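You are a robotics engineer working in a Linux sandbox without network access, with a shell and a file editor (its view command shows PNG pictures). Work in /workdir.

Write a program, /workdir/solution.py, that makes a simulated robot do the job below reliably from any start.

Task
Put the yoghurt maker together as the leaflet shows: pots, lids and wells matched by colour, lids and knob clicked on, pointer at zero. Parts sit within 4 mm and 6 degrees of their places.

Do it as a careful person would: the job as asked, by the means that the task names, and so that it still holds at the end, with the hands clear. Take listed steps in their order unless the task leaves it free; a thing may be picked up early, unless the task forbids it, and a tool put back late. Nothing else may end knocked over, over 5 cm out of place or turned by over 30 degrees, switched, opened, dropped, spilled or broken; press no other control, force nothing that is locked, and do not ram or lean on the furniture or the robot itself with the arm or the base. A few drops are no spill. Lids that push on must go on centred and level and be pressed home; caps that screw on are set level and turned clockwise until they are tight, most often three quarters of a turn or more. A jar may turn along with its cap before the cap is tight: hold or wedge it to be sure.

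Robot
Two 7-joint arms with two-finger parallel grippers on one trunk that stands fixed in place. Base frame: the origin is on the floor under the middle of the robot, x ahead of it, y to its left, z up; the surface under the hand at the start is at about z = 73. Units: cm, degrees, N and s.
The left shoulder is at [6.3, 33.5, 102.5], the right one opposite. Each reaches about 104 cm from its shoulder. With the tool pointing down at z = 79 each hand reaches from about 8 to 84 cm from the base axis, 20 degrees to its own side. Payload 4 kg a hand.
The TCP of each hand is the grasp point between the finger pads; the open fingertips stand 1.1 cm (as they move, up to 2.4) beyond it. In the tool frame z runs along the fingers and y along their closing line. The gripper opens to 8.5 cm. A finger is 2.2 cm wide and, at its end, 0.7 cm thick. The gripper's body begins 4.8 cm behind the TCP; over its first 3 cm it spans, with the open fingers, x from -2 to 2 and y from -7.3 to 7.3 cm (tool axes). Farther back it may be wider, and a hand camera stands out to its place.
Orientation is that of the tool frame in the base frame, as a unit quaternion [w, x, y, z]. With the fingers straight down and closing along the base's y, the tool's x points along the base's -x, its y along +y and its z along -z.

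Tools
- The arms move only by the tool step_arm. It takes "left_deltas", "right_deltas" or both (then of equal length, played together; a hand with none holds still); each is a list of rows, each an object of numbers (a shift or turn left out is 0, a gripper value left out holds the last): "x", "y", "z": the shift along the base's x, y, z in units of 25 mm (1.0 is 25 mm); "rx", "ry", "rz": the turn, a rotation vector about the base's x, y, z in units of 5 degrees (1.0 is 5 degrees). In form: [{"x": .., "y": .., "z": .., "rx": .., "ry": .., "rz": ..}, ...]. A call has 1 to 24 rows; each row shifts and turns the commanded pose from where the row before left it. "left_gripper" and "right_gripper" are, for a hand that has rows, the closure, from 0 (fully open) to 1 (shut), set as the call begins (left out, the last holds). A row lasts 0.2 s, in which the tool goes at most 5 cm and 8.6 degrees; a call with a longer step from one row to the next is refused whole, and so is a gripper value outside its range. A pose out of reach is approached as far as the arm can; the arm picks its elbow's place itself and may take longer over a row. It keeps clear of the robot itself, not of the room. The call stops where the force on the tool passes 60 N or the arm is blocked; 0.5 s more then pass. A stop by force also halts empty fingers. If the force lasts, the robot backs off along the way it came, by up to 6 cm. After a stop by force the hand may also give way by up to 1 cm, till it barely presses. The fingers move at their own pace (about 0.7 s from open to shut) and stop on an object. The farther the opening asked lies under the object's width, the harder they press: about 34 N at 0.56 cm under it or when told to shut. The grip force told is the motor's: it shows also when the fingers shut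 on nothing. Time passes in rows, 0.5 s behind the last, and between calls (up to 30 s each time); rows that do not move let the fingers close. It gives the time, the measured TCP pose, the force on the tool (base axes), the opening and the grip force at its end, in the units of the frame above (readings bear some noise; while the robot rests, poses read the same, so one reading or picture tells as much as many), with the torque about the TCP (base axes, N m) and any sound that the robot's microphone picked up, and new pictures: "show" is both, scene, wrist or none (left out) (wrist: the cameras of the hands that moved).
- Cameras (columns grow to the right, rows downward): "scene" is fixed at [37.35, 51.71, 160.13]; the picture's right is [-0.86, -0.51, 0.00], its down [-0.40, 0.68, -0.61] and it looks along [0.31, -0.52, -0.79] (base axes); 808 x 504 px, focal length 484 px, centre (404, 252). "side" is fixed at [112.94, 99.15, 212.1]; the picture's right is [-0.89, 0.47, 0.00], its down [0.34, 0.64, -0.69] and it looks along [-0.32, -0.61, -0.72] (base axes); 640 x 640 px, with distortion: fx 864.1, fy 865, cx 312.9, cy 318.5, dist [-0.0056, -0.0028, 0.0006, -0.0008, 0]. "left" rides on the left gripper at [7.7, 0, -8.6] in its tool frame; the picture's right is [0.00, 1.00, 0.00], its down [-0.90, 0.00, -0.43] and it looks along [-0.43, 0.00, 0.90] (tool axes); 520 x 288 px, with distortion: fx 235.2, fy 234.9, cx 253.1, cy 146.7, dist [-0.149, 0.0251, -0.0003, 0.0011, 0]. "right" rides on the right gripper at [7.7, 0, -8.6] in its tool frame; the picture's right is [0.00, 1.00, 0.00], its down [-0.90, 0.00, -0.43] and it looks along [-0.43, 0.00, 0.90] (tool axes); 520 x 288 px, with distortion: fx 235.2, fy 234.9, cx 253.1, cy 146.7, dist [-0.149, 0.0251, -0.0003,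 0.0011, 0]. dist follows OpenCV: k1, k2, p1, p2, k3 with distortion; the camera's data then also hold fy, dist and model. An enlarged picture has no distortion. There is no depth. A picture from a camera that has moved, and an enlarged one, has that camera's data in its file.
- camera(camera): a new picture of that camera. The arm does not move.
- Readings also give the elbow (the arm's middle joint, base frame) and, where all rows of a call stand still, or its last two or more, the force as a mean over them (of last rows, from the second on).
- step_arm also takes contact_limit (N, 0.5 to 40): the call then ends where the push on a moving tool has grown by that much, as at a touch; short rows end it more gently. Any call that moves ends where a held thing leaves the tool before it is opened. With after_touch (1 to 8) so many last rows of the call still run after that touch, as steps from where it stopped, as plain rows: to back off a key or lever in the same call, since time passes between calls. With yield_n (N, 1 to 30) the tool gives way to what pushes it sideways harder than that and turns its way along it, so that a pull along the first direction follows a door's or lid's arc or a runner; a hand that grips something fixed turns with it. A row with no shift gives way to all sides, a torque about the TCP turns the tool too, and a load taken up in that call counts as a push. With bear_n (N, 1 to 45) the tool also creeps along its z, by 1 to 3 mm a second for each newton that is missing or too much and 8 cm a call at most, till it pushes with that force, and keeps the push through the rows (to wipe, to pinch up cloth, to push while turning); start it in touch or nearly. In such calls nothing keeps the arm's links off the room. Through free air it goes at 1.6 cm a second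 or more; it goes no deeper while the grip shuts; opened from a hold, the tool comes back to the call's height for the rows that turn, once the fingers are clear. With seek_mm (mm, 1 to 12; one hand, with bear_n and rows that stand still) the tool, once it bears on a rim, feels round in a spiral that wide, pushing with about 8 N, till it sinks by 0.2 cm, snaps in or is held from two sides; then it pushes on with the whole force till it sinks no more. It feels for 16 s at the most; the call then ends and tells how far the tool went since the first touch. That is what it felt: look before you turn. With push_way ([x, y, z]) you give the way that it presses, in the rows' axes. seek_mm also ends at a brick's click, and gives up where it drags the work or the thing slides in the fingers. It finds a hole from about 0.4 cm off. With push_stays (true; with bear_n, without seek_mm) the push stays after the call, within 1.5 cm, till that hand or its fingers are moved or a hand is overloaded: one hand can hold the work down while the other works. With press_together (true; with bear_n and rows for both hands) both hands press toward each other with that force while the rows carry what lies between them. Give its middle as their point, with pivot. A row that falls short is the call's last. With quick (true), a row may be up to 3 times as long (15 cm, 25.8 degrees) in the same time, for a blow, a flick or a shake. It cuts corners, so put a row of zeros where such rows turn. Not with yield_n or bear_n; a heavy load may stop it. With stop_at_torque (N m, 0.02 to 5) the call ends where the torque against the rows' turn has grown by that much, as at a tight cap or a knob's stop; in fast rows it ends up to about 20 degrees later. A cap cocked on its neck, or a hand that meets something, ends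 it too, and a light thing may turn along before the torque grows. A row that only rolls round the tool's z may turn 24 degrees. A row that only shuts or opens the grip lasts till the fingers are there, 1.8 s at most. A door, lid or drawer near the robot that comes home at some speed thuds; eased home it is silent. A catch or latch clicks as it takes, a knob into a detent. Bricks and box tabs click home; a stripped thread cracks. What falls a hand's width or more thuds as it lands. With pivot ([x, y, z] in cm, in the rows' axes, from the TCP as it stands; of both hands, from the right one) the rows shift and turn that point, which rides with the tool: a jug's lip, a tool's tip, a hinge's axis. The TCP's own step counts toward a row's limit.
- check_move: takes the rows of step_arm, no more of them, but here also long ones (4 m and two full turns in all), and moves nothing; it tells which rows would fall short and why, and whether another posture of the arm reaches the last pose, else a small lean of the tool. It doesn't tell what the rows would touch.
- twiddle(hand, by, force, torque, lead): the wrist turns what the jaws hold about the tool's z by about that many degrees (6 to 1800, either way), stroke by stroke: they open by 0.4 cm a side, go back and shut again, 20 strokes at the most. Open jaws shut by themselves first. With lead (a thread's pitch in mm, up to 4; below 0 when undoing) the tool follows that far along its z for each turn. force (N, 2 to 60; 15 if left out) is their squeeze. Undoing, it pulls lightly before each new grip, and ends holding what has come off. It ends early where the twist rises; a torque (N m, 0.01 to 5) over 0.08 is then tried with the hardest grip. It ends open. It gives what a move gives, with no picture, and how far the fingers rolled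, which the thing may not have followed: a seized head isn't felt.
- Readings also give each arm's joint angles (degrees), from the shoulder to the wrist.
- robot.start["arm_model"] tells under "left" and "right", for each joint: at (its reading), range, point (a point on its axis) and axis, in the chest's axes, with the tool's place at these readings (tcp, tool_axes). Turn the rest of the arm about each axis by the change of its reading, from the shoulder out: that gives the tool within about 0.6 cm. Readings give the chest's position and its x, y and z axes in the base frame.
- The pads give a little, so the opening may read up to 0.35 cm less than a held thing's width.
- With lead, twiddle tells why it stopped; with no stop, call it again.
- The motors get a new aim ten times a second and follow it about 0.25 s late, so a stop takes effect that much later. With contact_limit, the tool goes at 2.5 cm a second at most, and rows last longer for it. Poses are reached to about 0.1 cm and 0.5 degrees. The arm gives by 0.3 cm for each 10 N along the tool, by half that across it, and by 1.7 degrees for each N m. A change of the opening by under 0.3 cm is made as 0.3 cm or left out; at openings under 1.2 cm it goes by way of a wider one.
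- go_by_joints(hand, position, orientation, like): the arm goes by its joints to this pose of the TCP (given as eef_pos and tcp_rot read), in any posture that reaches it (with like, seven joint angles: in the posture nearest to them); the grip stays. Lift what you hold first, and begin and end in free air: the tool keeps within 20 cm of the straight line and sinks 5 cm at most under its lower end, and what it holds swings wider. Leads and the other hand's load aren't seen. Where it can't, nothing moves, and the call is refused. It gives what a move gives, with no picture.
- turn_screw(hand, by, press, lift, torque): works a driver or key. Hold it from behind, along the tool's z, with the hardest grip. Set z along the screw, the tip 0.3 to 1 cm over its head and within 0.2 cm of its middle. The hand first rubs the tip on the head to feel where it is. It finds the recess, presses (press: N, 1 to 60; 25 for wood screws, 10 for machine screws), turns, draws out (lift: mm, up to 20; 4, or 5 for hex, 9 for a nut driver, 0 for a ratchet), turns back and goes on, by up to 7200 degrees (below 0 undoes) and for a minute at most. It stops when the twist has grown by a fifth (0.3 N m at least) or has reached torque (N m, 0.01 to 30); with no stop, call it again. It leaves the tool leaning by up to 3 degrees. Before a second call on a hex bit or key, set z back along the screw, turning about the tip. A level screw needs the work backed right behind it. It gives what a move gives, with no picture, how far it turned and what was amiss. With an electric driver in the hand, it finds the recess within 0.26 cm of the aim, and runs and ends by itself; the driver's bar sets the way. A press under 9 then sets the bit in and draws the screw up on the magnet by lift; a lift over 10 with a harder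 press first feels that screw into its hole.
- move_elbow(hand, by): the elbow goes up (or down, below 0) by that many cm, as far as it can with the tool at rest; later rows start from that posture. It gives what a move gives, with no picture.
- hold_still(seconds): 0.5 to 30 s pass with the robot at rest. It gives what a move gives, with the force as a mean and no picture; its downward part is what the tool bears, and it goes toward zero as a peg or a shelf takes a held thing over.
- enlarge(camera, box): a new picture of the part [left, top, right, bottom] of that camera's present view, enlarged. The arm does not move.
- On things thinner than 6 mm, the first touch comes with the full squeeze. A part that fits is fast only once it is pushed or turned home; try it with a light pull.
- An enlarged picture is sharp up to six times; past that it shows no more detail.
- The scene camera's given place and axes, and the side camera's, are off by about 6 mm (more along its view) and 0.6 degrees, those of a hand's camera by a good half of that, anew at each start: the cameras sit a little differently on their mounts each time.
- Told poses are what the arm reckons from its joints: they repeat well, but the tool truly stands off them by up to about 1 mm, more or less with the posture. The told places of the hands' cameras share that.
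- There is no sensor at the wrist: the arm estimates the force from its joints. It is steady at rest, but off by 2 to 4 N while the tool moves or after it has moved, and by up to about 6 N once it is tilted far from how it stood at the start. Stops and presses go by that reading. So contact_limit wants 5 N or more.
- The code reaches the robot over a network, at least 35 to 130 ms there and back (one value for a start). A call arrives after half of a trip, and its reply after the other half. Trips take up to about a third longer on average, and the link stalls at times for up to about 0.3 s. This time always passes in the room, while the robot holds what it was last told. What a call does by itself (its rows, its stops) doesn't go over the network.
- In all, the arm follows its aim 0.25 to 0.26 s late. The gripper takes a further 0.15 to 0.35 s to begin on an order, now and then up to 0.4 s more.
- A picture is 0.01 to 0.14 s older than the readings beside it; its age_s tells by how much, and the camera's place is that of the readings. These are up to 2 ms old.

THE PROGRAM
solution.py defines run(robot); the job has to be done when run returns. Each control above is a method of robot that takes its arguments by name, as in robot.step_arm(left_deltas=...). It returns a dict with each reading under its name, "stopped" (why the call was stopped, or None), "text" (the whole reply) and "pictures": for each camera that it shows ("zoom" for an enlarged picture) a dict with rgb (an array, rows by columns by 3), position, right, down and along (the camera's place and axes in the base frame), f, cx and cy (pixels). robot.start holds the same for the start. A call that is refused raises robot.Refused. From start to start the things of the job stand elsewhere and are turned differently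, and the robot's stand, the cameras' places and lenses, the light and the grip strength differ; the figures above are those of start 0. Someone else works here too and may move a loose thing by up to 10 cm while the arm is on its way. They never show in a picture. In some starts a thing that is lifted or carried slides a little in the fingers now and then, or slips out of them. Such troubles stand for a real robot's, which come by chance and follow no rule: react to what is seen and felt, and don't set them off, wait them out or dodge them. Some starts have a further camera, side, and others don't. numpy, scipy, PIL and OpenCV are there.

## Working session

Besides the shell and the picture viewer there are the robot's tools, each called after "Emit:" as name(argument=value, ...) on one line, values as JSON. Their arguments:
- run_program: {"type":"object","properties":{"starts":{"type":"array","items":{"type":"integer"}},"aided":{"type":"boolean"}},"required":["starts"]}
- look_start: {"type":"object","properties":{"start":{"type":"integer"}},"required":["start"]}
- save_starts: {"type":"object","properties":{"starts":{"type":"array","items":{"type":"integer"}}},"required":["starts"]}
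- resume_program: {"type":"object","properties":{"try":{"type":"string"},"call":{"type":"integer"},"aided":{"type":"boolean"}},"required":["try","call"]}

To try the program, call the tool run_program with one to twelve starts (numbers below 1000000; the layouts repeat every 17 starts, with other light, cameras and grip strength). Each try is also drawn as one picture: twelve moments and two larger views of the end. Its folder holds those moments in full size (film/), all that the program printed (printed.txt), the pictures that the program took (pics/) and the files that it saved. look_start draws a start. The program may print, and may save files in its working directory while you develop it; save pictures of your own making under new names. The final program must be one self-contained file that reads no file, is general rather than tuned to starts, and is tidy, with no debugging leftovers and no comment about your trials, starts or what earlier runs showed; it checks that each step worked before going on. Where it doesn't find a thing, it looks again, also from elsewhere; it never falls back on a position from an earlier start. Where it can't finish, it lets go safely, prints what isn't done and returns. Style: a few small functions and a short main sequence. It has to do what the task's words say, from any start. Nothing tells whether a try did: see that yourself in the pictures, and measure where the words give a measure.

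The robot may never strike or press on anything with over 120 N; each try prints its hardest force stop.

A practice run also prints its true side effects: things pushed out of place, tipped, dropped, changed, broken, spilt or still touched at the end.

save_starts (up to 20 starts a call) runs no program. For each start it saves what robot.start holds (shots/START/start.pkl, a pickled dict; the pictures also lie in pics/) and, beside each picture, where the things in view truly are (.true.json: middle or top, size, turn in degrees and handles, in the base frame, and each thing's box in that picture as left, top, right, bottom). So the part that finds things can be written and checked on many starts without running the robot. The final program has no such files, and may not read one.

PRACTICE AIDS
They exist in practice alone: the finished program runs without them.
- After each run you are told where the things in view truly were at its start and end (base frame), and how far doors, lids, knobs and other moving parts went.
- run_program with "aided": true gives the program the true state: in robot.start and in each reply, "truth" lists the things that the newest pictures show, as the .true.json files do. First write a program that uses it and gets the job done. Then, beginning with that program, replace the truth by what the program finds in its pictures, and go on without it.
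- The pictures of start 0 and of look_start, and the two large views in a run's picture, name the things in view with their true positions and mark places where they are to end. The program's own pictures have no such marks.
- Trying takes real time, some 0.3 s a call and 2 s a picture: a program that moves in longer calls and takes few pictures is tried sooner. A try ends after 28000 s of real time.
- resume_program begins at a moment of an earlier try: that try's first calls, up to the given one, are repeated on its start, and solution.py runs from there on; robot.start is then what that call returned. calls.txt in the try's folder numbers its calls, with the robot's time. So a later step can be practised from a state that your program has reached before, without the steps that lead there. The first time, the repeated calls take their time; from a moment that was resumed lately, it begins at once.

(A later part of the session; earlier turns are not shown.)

```bash
cd /workdir && cat solution.py | sed -n 420,780p
```

```text
        match, T = max([(match + .03, T), *self.search_near(views, [self.pose[:3, 3]])], key=score)
        if self.hollow:
            match, T = max((match, T), self.refine(T @ FLIP, views), key=score)
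        elif T[2, 2] < 0:
            T = T @ FLIP
        if angle(T[:3, 2], UP) < 10:
            T = self.polish(pose(T[:3, 3], swing(T[:3, 2], UP) @ T[:3, :3]), views, SHIFTS)[1]
            for level in (TABLE, BOARD):
                if -.95 < T[2, 3] - self.foot - level < .4:
                    T[2, 3] = level + self.foot
        return match, T


class Pot(Part):
    radius, half, foot, bevel, shoulder, hollow = 2.63, 3.4, 3.4, .23, 2.15, True

    def fit_edges(self, T, views, basis):
        """Where the mouth is in sight, the inner edge of its white rim is the surest guide."""
        found = [super().fit_edges(T, views, basis)]
        if pixel_size(views, T) < .08 and all(angle(local(T, view.pose[:3, 3]), UP) < 55 for view in views):
            rim = rings(-2.21, [self.half * UP])
            found.append(fit(T, rim, 'white', views, (1, .7, .5, .3, .2, .15, .15), basis))
        return max(found, key=score)


class Cap(Part):
    """A flat part that clicks on; only its faces tell which way up it is."""
    snaps = True

    def measure(self, views):
        match, T = super().measure(views)
        return match, max(self.face(T, views), self.face(T @ FLIP, views), key=score)[1]


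class Lid(Cap):
    radius, half, foot, slack, vividness = 2.85, .7, .7, .55, 1

    def face(self, T, views):
        """How clearly the hollow shows at the foot, and the pose."""
        views = [view for view in views if angle(local(T, view.pose[:3, 3]), -UP) < 76]
        if not views:
            return .1, T
        spokes = heading(np.arange(0, 360, 10.0))[:, None] * np.linspace(1.2, 2.55, 14)[:, None] - self.half * UP
        light = np.array([view.sample('any', apply(T, spokes)).sum(-1) for view in views])
        steps = np.nan_to_num(np.abs(light[..., 2:] - light[..., :-2]) / mean_seen(light, None))
        return np.median(steps.max(-1)), T


class Knob(Cap):
    radius, half, foot, slack, symmetry = 1.5, .9, .9, .4, 360

    def face(self, T, views):
        """How clearly the white pointer shows on the top, and the pose spun till its x runs along the pointer."""
        def light(T, points):
            return np.array([view.sample('white', apply(T, points + (self.half + .05) * UP)) / 5 for view in views])

        views = [view for view in views if angle(local(T, view.pose[:3, 3]), UP) < 76]
        if not views:
            return .13, T
        along, aside = np.linspace(.35, 1.15, 9), np.linspace(-.45, .45, 31)
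        spokes = mean_seen(light(T, heading(np.arange(0, 360, 3.0))[:, None] * along[:, None]), (0, 2), 1e-3)
        T = T @ spin(3 * ndimage.uniform_filter1d(spokes, 7, mode='wrap').argmax())
        bar = np.nan_to_num(light(T, lattice(along, aside, [0]))).reshape(-1, 9, 31)
        bar = np.maximum(bar - (np.median(bar, 2, keepdims=True) + bar.max(2, keepdims=True)) / 2, 1e-6)
        slope = np.polyfit(along, np.mean(bar @ aside / bar.sum(2), 0), 1)[0]
        return spokes.max() - np.median(spokes), T @ spin(np.degrees(np.arctan(slope)))


class Cover(Part):
    """The clear cover counts as its white handle, with the shell hanging under it."""
    radius, half, foot, symmetry, leeway = 1.6, .8, 9.6, 180, .3
    shell = np.array([[-8.75, -12.65, -9.6], [8.75, 12.65, -1.1]])

    def lowest(self, centre, axis):
        return centre[..., 2] - self.foot - 1

    def distance(self, points):
        return np.minimum(super().distance(points), box_distance(local(self.pose, points), self.shell))

    def shell_outline(self, T, eye):
        corners = np.array([(1, 1), (-1, 1), (-1, -1), (1, -1)]) * (self.shell[1, :2] - .1)
        sides = np.roll(corners, -1, 0) - corners
        ring = (corners + np.linspace(.15, .85, 16)[:, None, None] * sides).reshape(-1, 2)
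        points = np.vstack([np.c_[ring, np.full(64, z)] for z in self.shell[:, 2] - [.2, .65]])
        return across(T, eye, points, np.tile(np.c_[sides, np.zeros(4)], (32, 1)), points * [1, 1, 0])

    def refine(self, T, views):
        white, T = fit(T, rings(self.radius, [self.half * UP]), self.paint, views, (1, .8, .6, .4, .3), SHIFTS)
        match, T = self.fit_edges(T, views, SHIFTS)
        return np.sqrt(white * match), T

    def align(self, match, T, views):
        """Turns the pose about the handle till the shell's edges match; the score drops where they don't."""
        guesses = [fit(T @ spin(yaw), self.shell_outline, 'any', views, (.8, .4), FREE[5:]) for yaw in range(0, 180, 8)]
        edges, T = max(guesses, key=score)
        return match * min(3.5 * edges, 1), fit(T, self.shell_outline, 'any', views, (.8, .6, .4, .3, .3), TURNS)[1]

    def search(self, views, region):
        """Looks for white discs that the pictures show in the same place."""
        radius, levels = np.hypot(*np.mgrid[-5:6, -5:6]) / 2, np.arange(TABLE + self.foot + .4, 91, .7)
        disc, ring, contrast = np.uint8(radius < 1.1), np.uint8(np.abs(radius - 2.4) < .3), []
        for z in levels:
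            lights = [view.sample(self.paint, GRID + z * UP) for view in views]
            contrasts = [cv2.erode(np.nan_to_num(light, nan=9), disc) - cv2.dilate(np.nan_to_num(light), ring)
                         + 0 * light for light in lights]
            contrast.append(mean_seen(np.clip(contrasts, 0, .7), doubt=1.5) * region)
        contrast, centres = np.array(contrast), np.array([GRID + (z - self.half) * UP for z in levels])
        peaks = (contrast == ndimage.maximum_filter(contrast, (3, 7, 7))) & (contrast > .02)
        found = [self.refine(pose(centre), views) for centre in centres[peaks][np.argsort(-contrast[peaks])[:25]]]
        distinct = {tuple(T[:3, 3] // 4): (match, T) for match, T in sorted(found, key=score)}
        return [self.align(match, T, views) for match, T in sorted(distinct.values(), key=score)[-6:]]

    def measure(self, views):
        match, T = self.align(*self.refine(self.pose, views), views)
        near = np.linalg.norm((GRID - self.pose[:3, 3])[..., :2], axis=-1) < 12
        match, T = max([(match + .05, T), *self.search(views, near)], key=score)
        if angle(T[:3, 2], UP) < 2.5:
            T = pose(T[:3, 3], swing(T[:3, 2], UP) @ T[:3, :3])
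        return match, self.refine(T, views)[1]


def leaflet_order():
    parts = []
    for row in (list(WELLS)[:3], list(WELLS)[3:]):
        pots = [Pot(paint, pose(WELLS[paint] + 1.5 * UP)) for paint in row]
        parts += pots + [Lid(pot.paint, raised(pot.seat, 3), under=pot) for pot in pots]
    return parts + [Knob('slate', pose(SHAFT - .9 * UP) @ spin(90)), Cover('white', pose(7.7 * UP))]


# ---------------------------------------------------------------- moving

def frame(lean, yaw):
    """Tool axes with the fingers down and the camera toward yaw, then leant by a level vector of degrees."""
    return turn(np.cross(lean, UP)) @ turn(yaw * UP) @ FLIP[:3, :3]


def lean_and_yaw(T):
    lean = unit(T[:3, 2] * [1, 1, 0]) * angle(T[:3, 2], -UP)
    return lean, bearing(turn(np.cross(UP, lean)) @ T[:3, 0])


class Arm:
    """One arm with its camera.

    Its work is the part that it last went for, part is what it holds, and held is that part's pose in the tool frame.
    """

    def __init__(self, robot, name):
        self.robot, self.name = robot, name
        model = robot.start['arm_model'][name]
        joints = np.array([*model['point'], model['tcp']])
        self.shoulder = robot.start['chest position'] + joints[1]
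        self.links = np.linalg.norm(np.diff(joints[1::2], axis=0), axis=1)
        self.roll_sign = np.sign(np.dot(model['axis'][6], joints[6] - joints[7]))
        self.home = pose((45, 1.25 * self.shoulder[1], 103), frame(0 * UP, 0))
        self.mount, self.white, self.work, self.part, self.held = np.eye(4), np.ones(3), None, None, None
        self.read(robot.start)
        self.first_pose, self.first_view = self.pose, View(self, robot.start['pictures'][name])

    def read(self, reply):
        axes = Rotation.from_quat(np.roll(reply[self.name + '_tcp_rot'], -1)).as_matrix()
        self.pose, self.width = pose(reply[self.name + '_eef_pos'], axes), reply[self.name + '_grip_width']
        self.joints, self.elbow = reply[self.name + '_joint angles'], reply[self.name + '_elbow'] - self.shoulder
        heard = ' '.join(line for line in reply['text'].splitlines() if line.startswith('heard'))
        if self.work and self.work.snaps and ('snap' in heard or 'pop' in heard):
            self.work.clicked = heard.rfind('snap') > heard.rfind('pop')

    def step(self, rows=({},), **options):
        """One call of step_arm; gives why it stopped, or None."""
        reply = self.robot.step_arm(**{self.name + '_deltas': list(rows)}, **options)
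        self.read(reply)
        if self.part and self.width < 2 * self.part.radius - .8:
            self.part.pose = self.part = None
            raise Setback('it slipped out of the fingers')
        return reply['stopped']

    def grip(self, opening):
        self.part = None
        self.step(**{self.name + '_gripper': float(np.clip(1 - opening / 8.5, 0, 1))})

    def press(self, force, rows=[{}] * 5, **options):
        self.step(rows, bear_n=force, push_way=[0, 0, -1], **options)

    def wrist(self, tools):
        return tools[..., :3, 3] - self.links[2] * tools[..., :3, 2] - self.shoulder

    def rows_to(self, goal, stride=4.5):
        """The rows that go straight to the goal, rolling the way round that the last joint allows."""
        (lean, yaw), (goal_lean, goal_yaw) = lean_and_yaw(self.pose), lean_and_yaw(goal)
        now, neutral = bearing(self.wrist(self.pose)) + self.roll_sign * self.joints[6], bearing(self.wrist(goal))
        yaw, goal_yaw = now + wrap(yaw - now), neutral + wrap(goal_yaw - neutral)
        shift, swung = (goal - self.pose)[:3, 3], np.linalg.norm(goal_lean - lean) + abs(goal_yaw - yaw)
        count = 1 + int(max(np.linalg.norm(shift) / stride, swung / 8))
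        path = list(map(frame, np.linspace(lean, goal_lean, count + 1), np.linspace(yaw, goal_yaw, count + 1)))
        turns = [Rotation.from_matrix(b @ a.T).as_rotvec(degrees=True) / 5 for a, b in zip(path, path[1:])]
        return [dict(zip(('x', 'y', 'z', 'rx', 'ry', 'rz'), np.r_[shift / count / 2.5, t].tolist())) for t in turns]

    def move(self, goal, stride=4.5, **options):
        """Goes straight to the goal; tells whether it was stopped."""
        rows = self.rows_to(goal, stride)
        return any(self.step((rows + [{}])[first:first + 24], **options) for first in range(0, len(rows), 24))

    def miss(self, goal):
        """How far the tool is from the goal, with 6 degrees counting as 1 cm."""
        gap = np.linalg.inv(goal) @ self.pose
        return max(np.linalg.norm(gap[:3, 3]), np.degrees(Rotation.from_matrix(gap[:3, :3]).magnitude()) / 6)

    def settle(self, goal, within=.1):
        for _ in range(3):
            if self.miss(goal) > within and self.move(goal):
                raise Setback(f'the {self.name} arm was stopped')
        if self.miss(goal) > within + .5:
            raise Setback(f'the {self.name} arm fell short')

    def lower(self, goal, stride=.5):
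        """Goes slowly to the goal; tells whether it touched something on the way."""
        return self.move(goal, stride, contact_limit=8)

    def aloft(self, T, margin=0):
        """The pose raised till the hand and its load pass over everything on the table."""
        lowest = apply(T, np.vstack([lattice(*box.T) for box in hand_boxes(0)]))[:, 2].min()
        if self.part:
            load = T @ self.held
            lowest = min(lowest, self.part.lowest(load[:3, 3], load[:3, 2]))
        return raised(T, max(CLEAR + margin - lowest, 0))

    def rise(self, margin=0):
        if self.miss(self.aloft(self.pose, margin)) > .5:
            self.move(self.aloft(self.pose, margin), stride=2.5)

    def unwind(self):
        """Takes the empty hand home by the joints if the shoulder or the wrist has turned over."""
        swivel, lean, _, _, twist, bend, _ = self.joints
        if not self.part and (abs(swivel) > 125 or lean < -10 or abs(twist) > 110 or bend < 0):
            self.rise(8)
            quaternion = np.roll(Rotation.from_matrix(self.home[:3, :3]).as_quat(), 1)
            with contextlib.suppress(self.robot.Refused):
                self.read(self.robot.go_by_joints(hand=self.name, position=self.home[:3, 3].tolist(),
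                                                  orientation=quaternion.tolist(), like=[0, 15, 0, 90, 0, 75, 0]))

    def travel(self, goal, within=np.inf):
        """Rises, then goes over everything to the place above the goal, in short legs that keep the elbow up."""
        self.rise()
        self.unwind()
        rows = self.rows_to(self.aloft(goal))
        for first in range(0, len(rows), 4):
            if self.step(rows[first:first + 4]):
                raise Setback(f'the {self.name} arm was stopped')
            if abs(self.elbow @ unit(np.cross(UP, self.wrist(self.pose)))) > 6.5:
                self.read(self.robot.move_elbow(hand=self.name, by=20))
        self.settle(self.aloft(goal), within)

    def look(self, target=None, size=0):
        """A picture of the hand's camera; with a target, enlarged to this many cm around it."""
        if target is None:
            return View(self, self.robot.camera(camera=self.name)['pictures'][self.name])
        lens, target = self.first_view, apply(self.first_pose, local(self.pose, target))
        half = lens.picture['f'] * size / local(lens.pose, target)[2]
        limit = np.array(lens.picture['rgb'].shape[1::-1])
        centre = np.clip(lens.project(target), 0, limit)
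        box = np.r_[np.maximum(centre - half, 0), np.minimum(centre + half, limit)]
        return View(self, self.robot.enlarge(camera=self.name, box=box.tolist())['pictures']['zoom'])

    def strain(self, tools, maker):
        """A cost for how awkward each tool pose is with the elbow up; infinite where the arm can't take it."""
        wrist, (upper, fore, _), (_, y, z) = self.wrist(tools), self.links, tools[:, :3, :3].transpose(2, 0, 1)
        near, way = np.linalg.norm(wrist, axis=1, keepdims=True), unit(wrist)
        far = np.maximum(near[:, 0], np.linalg.norm(wrist + np.maximum(CLEAR + 4 - tools[:, 2, 3:], 0) * UP, axis=1))
        along = (upper ** 2 - fore ** 2 + near ** 2) / (2 * near)
        elbow = way * along + unit(UP - way * way[:, 2:]) * np.sqrt(np.maximum(upper ** 2 - along ** 2, 0))
        forearm, outward = wrist - elbow, np.sum(elbow * unit(wrist * [1, 1, 0]), 1)
        dip, lean = 90 - angle(z, np.cross(np.cross(UP, wrist), forearm)), angle(z, -UP)
        elbow_room, wrist_room = local(maker, self.shoulder + np.array([elbow, wrist]))[..., 1] - WALL
        hand, other_hand = np.array([tools[:, :2, 3], (self.shoulder + wrist)[:, :2]]), self.home[:2, 3] * [1, -1]
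        excess = np.array([  # each is 0 where it begins to matter and 1 at its limit
            (far - upper - fore + 13) / 11.5,  # the arm stretched out
            (42 - near[:, 0]) / 12,  # the arm folded up
            (10 - outward) / 10,  # the elbow behind the shoulder
            (angle(forearm, z) - 90) / 24,  # the wrist bent
            (40 - dip) / 25,  # the wrist about to flip over
            angle(np.cross(z, forearm), y) / 155,  # the last joint rolled
            (22 - hand[1, :, 0]) / 10,  # the wrist near the trunk
            (25 - elbow_room) / 14, (18 - wrist_room) / 12,  # either near the wall
            (32 - np.linalg.norm(hand - other_hand, axis=2).min(0)) / 12])  # near the other hand
        cost = 5 * np.sum(np.maximum(excess, 0) ** 3, 0) + (lean / 25) ** 2
        return np.where((excess.max(0) < 1) & (lean < 62), cost, np.inf)


# ---------------------------------------------------------------- planning

def hand_points(shut, opened):
    """Points on the hand's surface, with the fingers at both of these widths."""
    boxes, points = [*hand_boxes(shut)[:2], *hand_boxes(opened)], []
    for box, spacing in zip(boxes, [.8] * 4 + [1.2] * 2 + [2.2] * 9):
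        inside = lattice(*[np.linspace(a, b, 2 + int(abs(b - a) / spacing)) for a, b in box.T])
        points.append(inside[np.isclose(inside[:, None], box).any((1, 2))])
    return np.vstack(points)


def square_up(T, closing):
    """The part's pose spun about its axis till its y runs along this closing line."""
    return T @ spin(bearing(closing @ T[:3, :3]) - 90)


def cheapest(plans, trouble):
    """The plan with the least cost, which comes first in each."""
    if not np.isfinite(min(map(score, plans), default=np.inf)):
        raise Setback(trouble)
    return min(plans, key=score)[1:]


class Bench:
    """What is known of the table; doubt grows with each setback and varies the plans."""

    def __init__(self, robot):
        self.arms, self.parts = [Arm(robot, 'right'), Arm(robot, 'left')], leaflet_order()
        self.maker, self.busy, self.doubt, self.random = None, None, 0, np.random.default_rng(0)

    def use(self, arm):
        """Gets the other arm out of this one's way."""
        for other in self.arms:
            if other is not arm and other.miss(other.home) > 3:
                other.travel(other.home, 3)
        self.busy = arm

    def gaps(self, points, but):
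        """How far the points are from the table, the wall, the leaflet, the maker and each part but one."""
        around = local(self.maker, points)
        x, y, z = np.moveaxis(around, -1, 0)
        leaflet = np.maximum(.9 * (LEAFLET[0] + .5 * (z + TRAY - TABLE) - x), LEAFLET[1] - y)
        low, high = points.reshape(-1, 3).min(0) - 18, points.reshape(-1, 3).max(0) + 18
        others = [part for part in self.parts if part is not but and part.pose is not None
                  and np.all((low < part.pose[:3, 3]) & (part.pose[:3, 3] < high))]
        return np.array([points[..., 2] - TABLE, y - WALL, np.maximum(leaflet, .5 + leaflet / 8),
                         *[box_distance(around, block) for block in BLOCKS],
                         *[part.distance(points) for part in others]])

    def room(self, points, but):
        """How far the points are from whatever stands on the table, and from its near edge."""
        gaps = np.delete(self.gaps(points, but), [0, 3], 0)
        return np.minimum(gaps.min(0), local(self.maker, points)[..., 0] - EDGE)

    def cost(self, arm, tools, part, gripping=True):
        """A cost for each tool pose, from the arm's strain and the hand's clearance; infinite where it can't be."""
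        cost = arm.strain(tools, self.maker) + 1.5 * (arm is not self.busy)
        cost += self.random.uniform(0, self.doubt, len(tools))
        within = np.isfinite(cost)
        if within.any():
            points = hand_points(2 * part.radius * gripping, part.opening * gripping)
            points = points @ tools[within, :3, :3].transpose(0, 2, 1) + tools[within, None, :3, 3]
            gaps = self.gaps(points, part).min(2)
            cost[within] += np.where(gaps.min(0) > .1, 8 * np.exp(-gaps / .35).sum(0), np.inf)
        return cost

    def seats(self, part):
        """The poses in which the part is rightly seated."""
        return self.maker @ part.seat @ spins(part.symmetry)

    def misfit(self, part):
        """Whether the part was seen on its seat, and by how many degrees it is turned from its place."""
        gaps = np.linalg.inv(self.seats(part)) @ part.pose
```

```bash
cd /workdir && cat solution.py | sed -n 780,1140p
```

```text
        gaps = np.linalg.inv(self.seats(part)) @ part.pose
        (x, y, z), twist = gaps[0, :3, 3], min(bearing(gaps[:, :3, 0]), key=abs) * (part.symmetry > 15)
        if part.clicked:
            return np.linalg.norm([x, y, z]) < 1.5, twist
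        level = angle(gaps[0, :3, 2], UP) < (22 if part.snaps else 6)  # a press levels a cocked lid
        return np.hypot(x, y) < part.leeway and abs(z) < .65 and level, twist

    def free_spots(self, part, size):
        """Some flat spots with this much room around them, and their costs."""
        spots = lattice(np.arange(-16, 24, 2.0), np.arange(WALL + 10, -WALL - 8, 2.0), [BOARD - TRAY])
        on_board = box_distance(spots, BLOCKS[0] + [(4, 4, 0), (-4, -4, 0)]) == 0
        flat = on_board | (box_distance(spots, BLOCKS[0]) > size)
        spots = apply(self.maker, spots - (BOARD - TABLE) * ~on_board[:, None] * UP)[flat]
        room = self.room(spots + 2 * UP, part) - size
        costs = 4 / (1 + np.abs(room)) + .04 * np.linalg.norm(spots - self.maker[:3, 3], axis=1)
        spread = []
        for cost, spot in sorted(zip(costs[room > .5], spots[room > .5]), key=score):
            if all(np.linalg.norm(spot - other) > 5 for _, other in spread):
                spread.append((cost, spot))
        return spread[:30]

    def rests(self, part):
        """Poses in which the part can be set down, upright or lying handy for the next grip, and their costs."""
        spots = list(itertools.product(self.free_spots(part, 15.5 if isinstance(part, Cover) else 4), spins(30)))
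        poses = np.array([pose(spot) @ yaw for (_, spot), yaw in spots]).reshape(-1, 4, 4)
        costs, upright = np.array([cost for (cost, _), _ in spots]), raised(poses, part.foot)
        if isinstance(part, Cover):
            return upright, costs
        lying = raised(poses, part.radius) @ pose(axes=turn([0, 90, 0]))
        handy = np.min([self.cost(arm, lying @ part.grip(slant) @ roll, part) + 22 * (slant == -90)
                        for arm, slant, roll in itertools.product(self.arms, (-45, -90), spins(180))], 0)
        lying_costs = costs + 22 + np.minimum(handy, 40)
        return np.vstack([upright, lying, lying @ spin(180)]), np.r_[costs, lying_costs, lying_costs]

    def plan_grip(self, part, goal):
        """The arm and the tool pose to pick the part with, and whether that grip can take it to the goal too."""
        level = square_up(part.pose, np.cross(UP, part.pose[:3, 2]) + [0, 1e-6, 0])
        turns, picks, plans = np.linalg.inv(part.pose) @ level @ spins(15), [], []
        for arm, slant, short in itertools.product(self.arms, range(-150, 151, 10), (0, 1) if part.hollow else (0,)):
            grips = turns @ part.grip(slant) @ pose(-short * UP)
            tools = part.pose @ grips
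            cant, costs = np.abs(tools[:, 2, 1]), np.full(len(tools), np.inf)  # cant: the closing line's slope
            fair = (cant < (.55 if abs(part.pose[2, 2]) < .2 else .06)) & (tools[:, 2, 2] < -.55)
            costs[fair] = self.cost(arm, tools[fair], part) + 30 * cant[fair] + 12 * short
            if np.isfinite(costs).any():
                picks.append((costs.min(), arm, slant, tools[costs.argmin()]))
            if np.isfinite(costs).any() and abs(slant) <= 50:
                seating = self.cost(arm, goal @ grips, part) + (slant / 15) ** 2
                costs += np.tile(seating.reshape(-1, part.symmetry // 15).min(0), 360 // part.symmetry)
                plans.append((costs.min(), arm, tools[costs.argmin()], True))
        detour = 20 if angle(part.pose[:3, 2], UP) < 10 else 6
        rests, rest_costs = self.rests(part)
        for cost, arm, slant, tool in sorted(picks, key=score):
            if len(rests) and cost + detour + 5 < min(map(score, plans), default=np.inf):
                resting = self.cost(arm, rests @ part.grip(slant), part) + rest_costs
                plans.append((cost + detour + resting.min(), arm, tool, False))
        return cheapest(plans, 'the fingers find no room around it')

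    def plan_place(self, arm, poses, costs=0):
        """The tool pose that puts the held part into the one of these poses that suits the arm best."""
        tools = poses @ np.linalg.inv(arm.held)
        costs = costs + self.cost(arm, tools, arm.part)
        return cheapest(list(zip(costs, tools)), 'the hand finds no room to put it')[0]

    def plan_touch(self, part, spot):
        """The arm and the tool pose that set the shut fingertips on this spot of the part."""
        plans = []
        for arm, slant in itertools.product(self.arms, (0, -15, 15, -30, 30)):
            axes = turn([0, slant, 0]) @ FLIP[:3, :3]
            tools = pose(spot) @ spins(30) @ pose(-axes @ [np.sign(slant), 0, finger_reach(0)], axes)
            costs = self.cost(arm, tools, part, gripping=False) + abs(slant) / 3
            plans.append((costs.min(), arm, tools[costs.argmin()]))
        return cheapest(plans, 'the fingertips do not get at it')

    def plan_drag(self, part):
        """The level direction in which the part can slide to the most room."""
        centre, ways = part.pose[:3, 3], heading(np.arange(0, 360, 15))
        foot = centre * [1, 1, 0] + (part.lowest(centre, part.pose[:3, 2]) + .7) * UP
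        paths = foot + ways[:, None] * np.arange(1, 7)[:, None]
        room = np.minimum(self.room(paths, part), 5) - .1 * np.linalg.norm(paths - self.maker[:3, 3], axis=2)
        costs = self.random.uniform(0, self.doubt, len(ways)) - room.sum(1)
        costs[self.gaps(paths, part).min((0, 2)) <= 0] = np.inf
        return cheapest(list(zip(costs, ways)), 'it is hemmed in')[0]

    def plan_looks(self, part):
        """An arm and two tool poses that see the part from different sides."""
        centre, distance, plans = part.pose[:3, 3], 24 if isinstance(part, Cover) else 16, []
        for arm in self.arms:
            out = bearing(centre - arm.shoulder)
            leans = lattice(np.arange(-20, 56, 7.5), np.arange(-30, 31, 7.5), [0]) @ turn(out * UP).T
            tools = np.array([arm.aloft(pose(centre - distance * R[:, 2], R)) for R in (frame(v, out) for v in leans)])
            costs = .5 * self.cost(arm, tools, part) + .5 * (arm is not self.busy)
            rays = unit((tools @ np.linalg.inv(arm.first_pose) @ arm.first_view.pose)[:, :3, 3] - centre)
            one, two = rays[:, None], rays[None]
            pairs = costs[:, None] + costs + ((angle(one, two) - 50) / 6) ** 2 + (angle(one + two, UP) / 10) ** 2
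            pairs -= 10 * np.abs((one - two) @ (part.pose[:3, 2] * [1, 1, 0]))
            plans.append((pairs.min(), arm, tools[list(np.unravel_index(pairs.argmin(), pairs.shape))]))
        return cheapest(plans, 'it is out of reach')


# ---------------------------------------------------------------- the steps

def scan(bench, arm):
    """Pictures of this arm's side of the table; after setbacks they are taken from elsewhere."""
    bench.use(arm)
    arm.rise()
    arm.grip(8.5)
    views, side, shift = [], np.sign(arm.shoulder[1]), bench.random.uniform(0, min(3 * bench.doubt, 6), 3)
    for x, y, lean in ((46, 40, 0), (61, 40, 25), (61, 22, 25), (61, 4, 25), (46, 4, 10), (46, 22, 0)):
        arm.travel(pose(shift * [1, -side, 0] + (x, side * y, 104), frame(heading(0) * lean, 5 * side * shift[2])))
        views.append(arm.look())
    return views


def learn_maker(bench):
    """Finds the maker and tunes both hand cameras on its wells; gives the pictures of the table."""
    table, found = [], []
    for arm in bench.arms:
        views = scan(bench, arm)
        table += views
        maker, close = find_maker(table), []
        centre = maker[:3, 3]
        out, reach = bearing(centre - arm.shoulder), np.linalg.norm((centre - arm.shoulder)[:2])
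        for aside, roll, distance in ((-20, -45, 22), (0, -85, 11), (0, 85, 11), (20, 45, 22)):
            axes = frame(heading(out) * np.interp(reach, [40, 85], [0, 40]) + heading(out + 90) * aside, out + roll)
            arm.travel(pose(centre - distance * axes[:, 2], axes))
            close.append(arm.look(centre, 10))
        found.append(calibrate(arm, maker, views + close))
    bench.maker = pose(np.mean(found, 0)[:3, 3]) @ spin(bearing(np.mean(found, 0)[:3, 0]))
    return table


def recheck_maker(bench):
    """Notes where the maker stands if it has been shifted; gives the pictures of the table."""
    views = [view for arm in sorted(bench.arms, key=lambda arm: arm is not bench.busy) for view in scan(bench, arm)]
    with contextlib.suppress(Setback):
        maker = find_maker(views)
        if np.linalg.norm((maker - bench.maker) @ [*SHAFT, 1]) > .3:
            bench.maker = maker
    return views


def survey(bench):
    """Looks over the whole table and finds the maker and all parts that aren't seated yet."""
    views = learn_maker(bench) if bench.maker is None else recheck_maker(bench)
    x, y, _ = np.moveaxis(local(bench.maker, GRID), -1, 0)
    region, options = (x > EDGE - 2) & (np.abs(y) < -WALL) & ((x < LEAFLET[0] + 3) | (y < 0) | (y > 30)), []
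    for part in bench.parts:
        if part.done or part.clicked:
            part.pose = bench.seats(part)[0]
            continue
        for match, T in [*part.search(views, region), (.3, part.pose)]:
            if match > .2 and T is not None:
                misses = sum(np.linalg.norm(T[:3, 3] - spot) < 2 for spot in part.misses)
                options.append(((match + .15 * isinstance(part, Lid)) / 2 ** misses, part, T))
        part.pose = None
    for _, part, T in sorted(options, key=score, reverse=True):
        if part.pose is None and not any(part.clashes(T, other) for other in bench.parts):
            part.pose = T


def inspect(bench, part):
    """Looks closely at the part from two sides and renews its pose."""
    if part.pose is None:
        raise Setback('it is not in sight')
    arm, tools = bench.plan_looks(part)
    bench.use(arm)
    views = []
    for tool in sorted(tools, key=arm.miss):
        arm.travel(tool, 2)
        if arm.width < 8:
            arm.grip(8.5)
        views.append(arm.look(part.pose[:3, 3], 16 if isinstance(part, Cover) else 1.5 * part.radius + 2.5))
    match, T = part.measure(views)
    if match < max(.3 - .03 * bench.doubt, .2):
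        part.lose('it is not where it was')
    part.pose, home = T, bench.seats(part)[0]
    if isinstance(part, Cover) and np.linalg.norm((T - home)[:3, 3]) < .9:
        part.pose = pose(T[:3, 3], home[:3, :3])  # down around the tray it has no room to turn or lean


def go_for(bench, arm, part, tool):
    """Brings the open hand over this tool pose."""
    bench.use(arm)
    arm.travel(tool, .4)
    arm.grip(part.opening)
    arm.work = part


def last_look(bench, arm, part):
    """Makes sure from just above the part that it is still there."""
    view = arm.look(part.pose[:3, 3], part.radius + 3)
    match, T = part.fit_edges(part.pose, [view], basis_in(part.pose, np.eye(3)[:2]))
    if match < .3 - .1 * bench.doubt or np.linalg.norm((T - part.pose)[:3, 3]) > .7 + .1 * bench.doubt:
        part.lose('it has moved')


def pick(bench, arm, part, tool):
    """Grips the part and notes how it lies in the fingers."""
    go_for(bench, arm, part, tool)
    hover = raised(tool, 3.3 + part.half)
    if arm.lower(hover):
        raise Setback('something is in the way')
    arm.settle(hover, .2)
    last_look(bench, arm, part)
    if arm.lower(tool) and arm.miss(tool) > .5:
        raise Setback('the fingers met something')
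    arm.settle(tool, .15)
    arm.grip(0)
    if abs(arm.width - 2 * part.radius + .05) > .35:
        arm.grip(part.opening)
        part.lose('the grip missed it')
    held = np.linalg.inv(arm.pose) @ part.pose
    axis = held[:3, 2]
    arm.part, arm.held = part, pose(held[:3, 3] * [1, 0, 1], swing(axis, axis * [1, 0, 1]) @ held[:3, :3])


def let_go(arm):
    arm.part.pose = arm.pose @ arm.held
    arm.grip(arm.part.opening)
    arm.rise()


def leave_seated(arm):
    """Lets go of a part on its seat. The knob is pressed home in the grip; a lid would slide in it."""
    if isinstance(arm.part, Knob) and not arm.part.clicked:
        arm.press(25)
    let_go(arm)


def seat(bench, arm):
    """Lowers the held part into its seat and feels for the seat where it catches."""
    part, tool = arm.part, bench.plan_place(arm, bench.seats(arm.part))
    arm.travel(tool, .3)
    if not arm.lower(raised(tool, 3)):
        arm.settle(raised(tool, 3))
        if not arm.lower(raised(tool, -1.5), stride=.3):
            if part.under:
                part.under.done = False
            raise Setback('there is nothing under it')
    for options in ({}, {'seek_mm': 6}, {'seek_mm': 6}):
        if part.slack < (arm.pose - tool)[2, 3] < 2.6 and not part.clicked:
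            arm.press(10, **options)
    if (arm.pose - tool)[2, 3] > part.slack + .3 and not part.clicked:
        raise Setback('it does not go into its seat')
    leave_seated(arm)


def set_aside(bench, arm):
    """Sets the held part down on a free spot, upright if the grip allows."""
    rests, costs = bench.rests(arm.part)
    tool = bench.plan_place(arm, rests @ np.linalg.inv(square_up(arm.held, np.eye(3)[1])) @ arm.held, costs)
    arm.travel(tool, .3)
    arm.lower(raised(tool, -1))
    if (arm.pose - tool)[2, 3] > 1:
        raise Setback('the spot is not free')
    let_go(arm)


def drag(bench, part):
    """Drags the part with the fingertips toward the side with the most room."""
    way, centre = bench.plan_drag(part), part.pose[:3, 3]
    rise = centre[2] - part.lowest(centre, part.pose[:3, 2])
    arm, tool = bench.plan_touch(part, centre - .5 * part.radius * way + rise * UP)
    go_for(bench, arm, part, tool)
    arm.grip(0)
    arm.lower(raised(tool, -1 - rise), stride=.2)
    arm.press(6, [{'x': .1 * float(way[0]), 'y': .1 * float(way[1])}] * 18, yield_n=10)
    arm.rise()


def transfer(bench, part):
    """Takes the part to its seat or to a spot that gives a better grip; one that stays hemmed in is dragged clear."""
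    try:
        arm, tool, direct = bench.plan_grip(part, bench.seats(part)[0])
    except Setback:
        if bench.doubt > 1:
            drag(bench, part)
        raise
    pick(bench, arm, part, tool)
    (seat if direct else set_aside)(bench, arm)


def dial(bench, knob, twist):
    """Turns the knob on its shaft toward zero."""
    goal = knob.pose @ spin(np.clip(-twist, -45, 45))
    arm, tool, _ = bench.plan_grip(knob, goal)
    pick(bench, arm, knob, tool)
    arm.move(goal @ np.linalg.inv(arm.held))
    leave_seated(arm)


def press_home(bench, part):
    """Presses a part that lies on its seat home with the shut fingertips; tells whether it clicked."""
    arm, tool = bench.plan_touch(part, apply(part.pose, part.half * UP) + .7 * UP)
    go_for(bench, arm, part, tool)
    last_look(bench, arm, part)
    arm.grip(0)
    arm.lower(tool, stride=.3)
    for force in (30, 40, 40):
        if not part.clicked and arm.miss(tool) < 1.8:
            arm.press(force)
    arm.rise()
    return part.clicked


def recover(bench):
    """Frees the hands: sets down what they hold, if need be right where they are."""
    for arm in bench.arms:
        for _ in range(3):
            with contextlib.suppress(Setback):
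                if arm.part:
                    set_aside(bench, arm)
        with contextlib.suppress(Setback, arm.robot.Refused):
            if arm.part:
                arm.lower(raised(arm.pose, TABLE - arm.pose[2, 3]))
                let_go(arm)
            arm.rise()


def advance(bench, part):
    """Looks at the part and takes it a step nearer to its seat; it is done once a look shows it seated."""
    inspect(bench, part)
    placed, twist = bench.misfit(part)
    if placed and abs(twist) < 4 and part.clicked == part.snaps:
        part.pose, part.done, bench.doubt = bench.seats(part)[0], True, 0
    elif placed and abs(twist) >= 4 and part.snaps:
        dial(bench, part, twist)
    elif part.clicked:
        raise Setback('it is not seen where it clicked')
    elif not (placed and part.snaps and press_home(bench, part)):
        transfer(bench, part)


def run(robot):
    bench, rounds, lost = Bench(robot), collections.Counter(), True
    while (part := next((part for part in bench.parts if not part.done), None)) and rounds[part] < 16:
        rounds[part] += 1
        try:
            if lost or part.pose is None:
                survey(bench)
            lost = False
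            advance(bench, part)
        except (Setback, robot.Refused) as reason:
            print(f'{part.name}: {reason}; looking again')
            lost, bench.doubt = True, bench.doubt + 1
            recover(bench)
    for arm in bench.arms:
        with contextlib.suppress(Setback, robot.Refused):
            arm.travel(arm.home)
    missing = [part.name for part in bench.parts if not part.done]
    print('Not done: ' + ', '.join(missing) if missing else 'The yoghurt maker is put together.')
```

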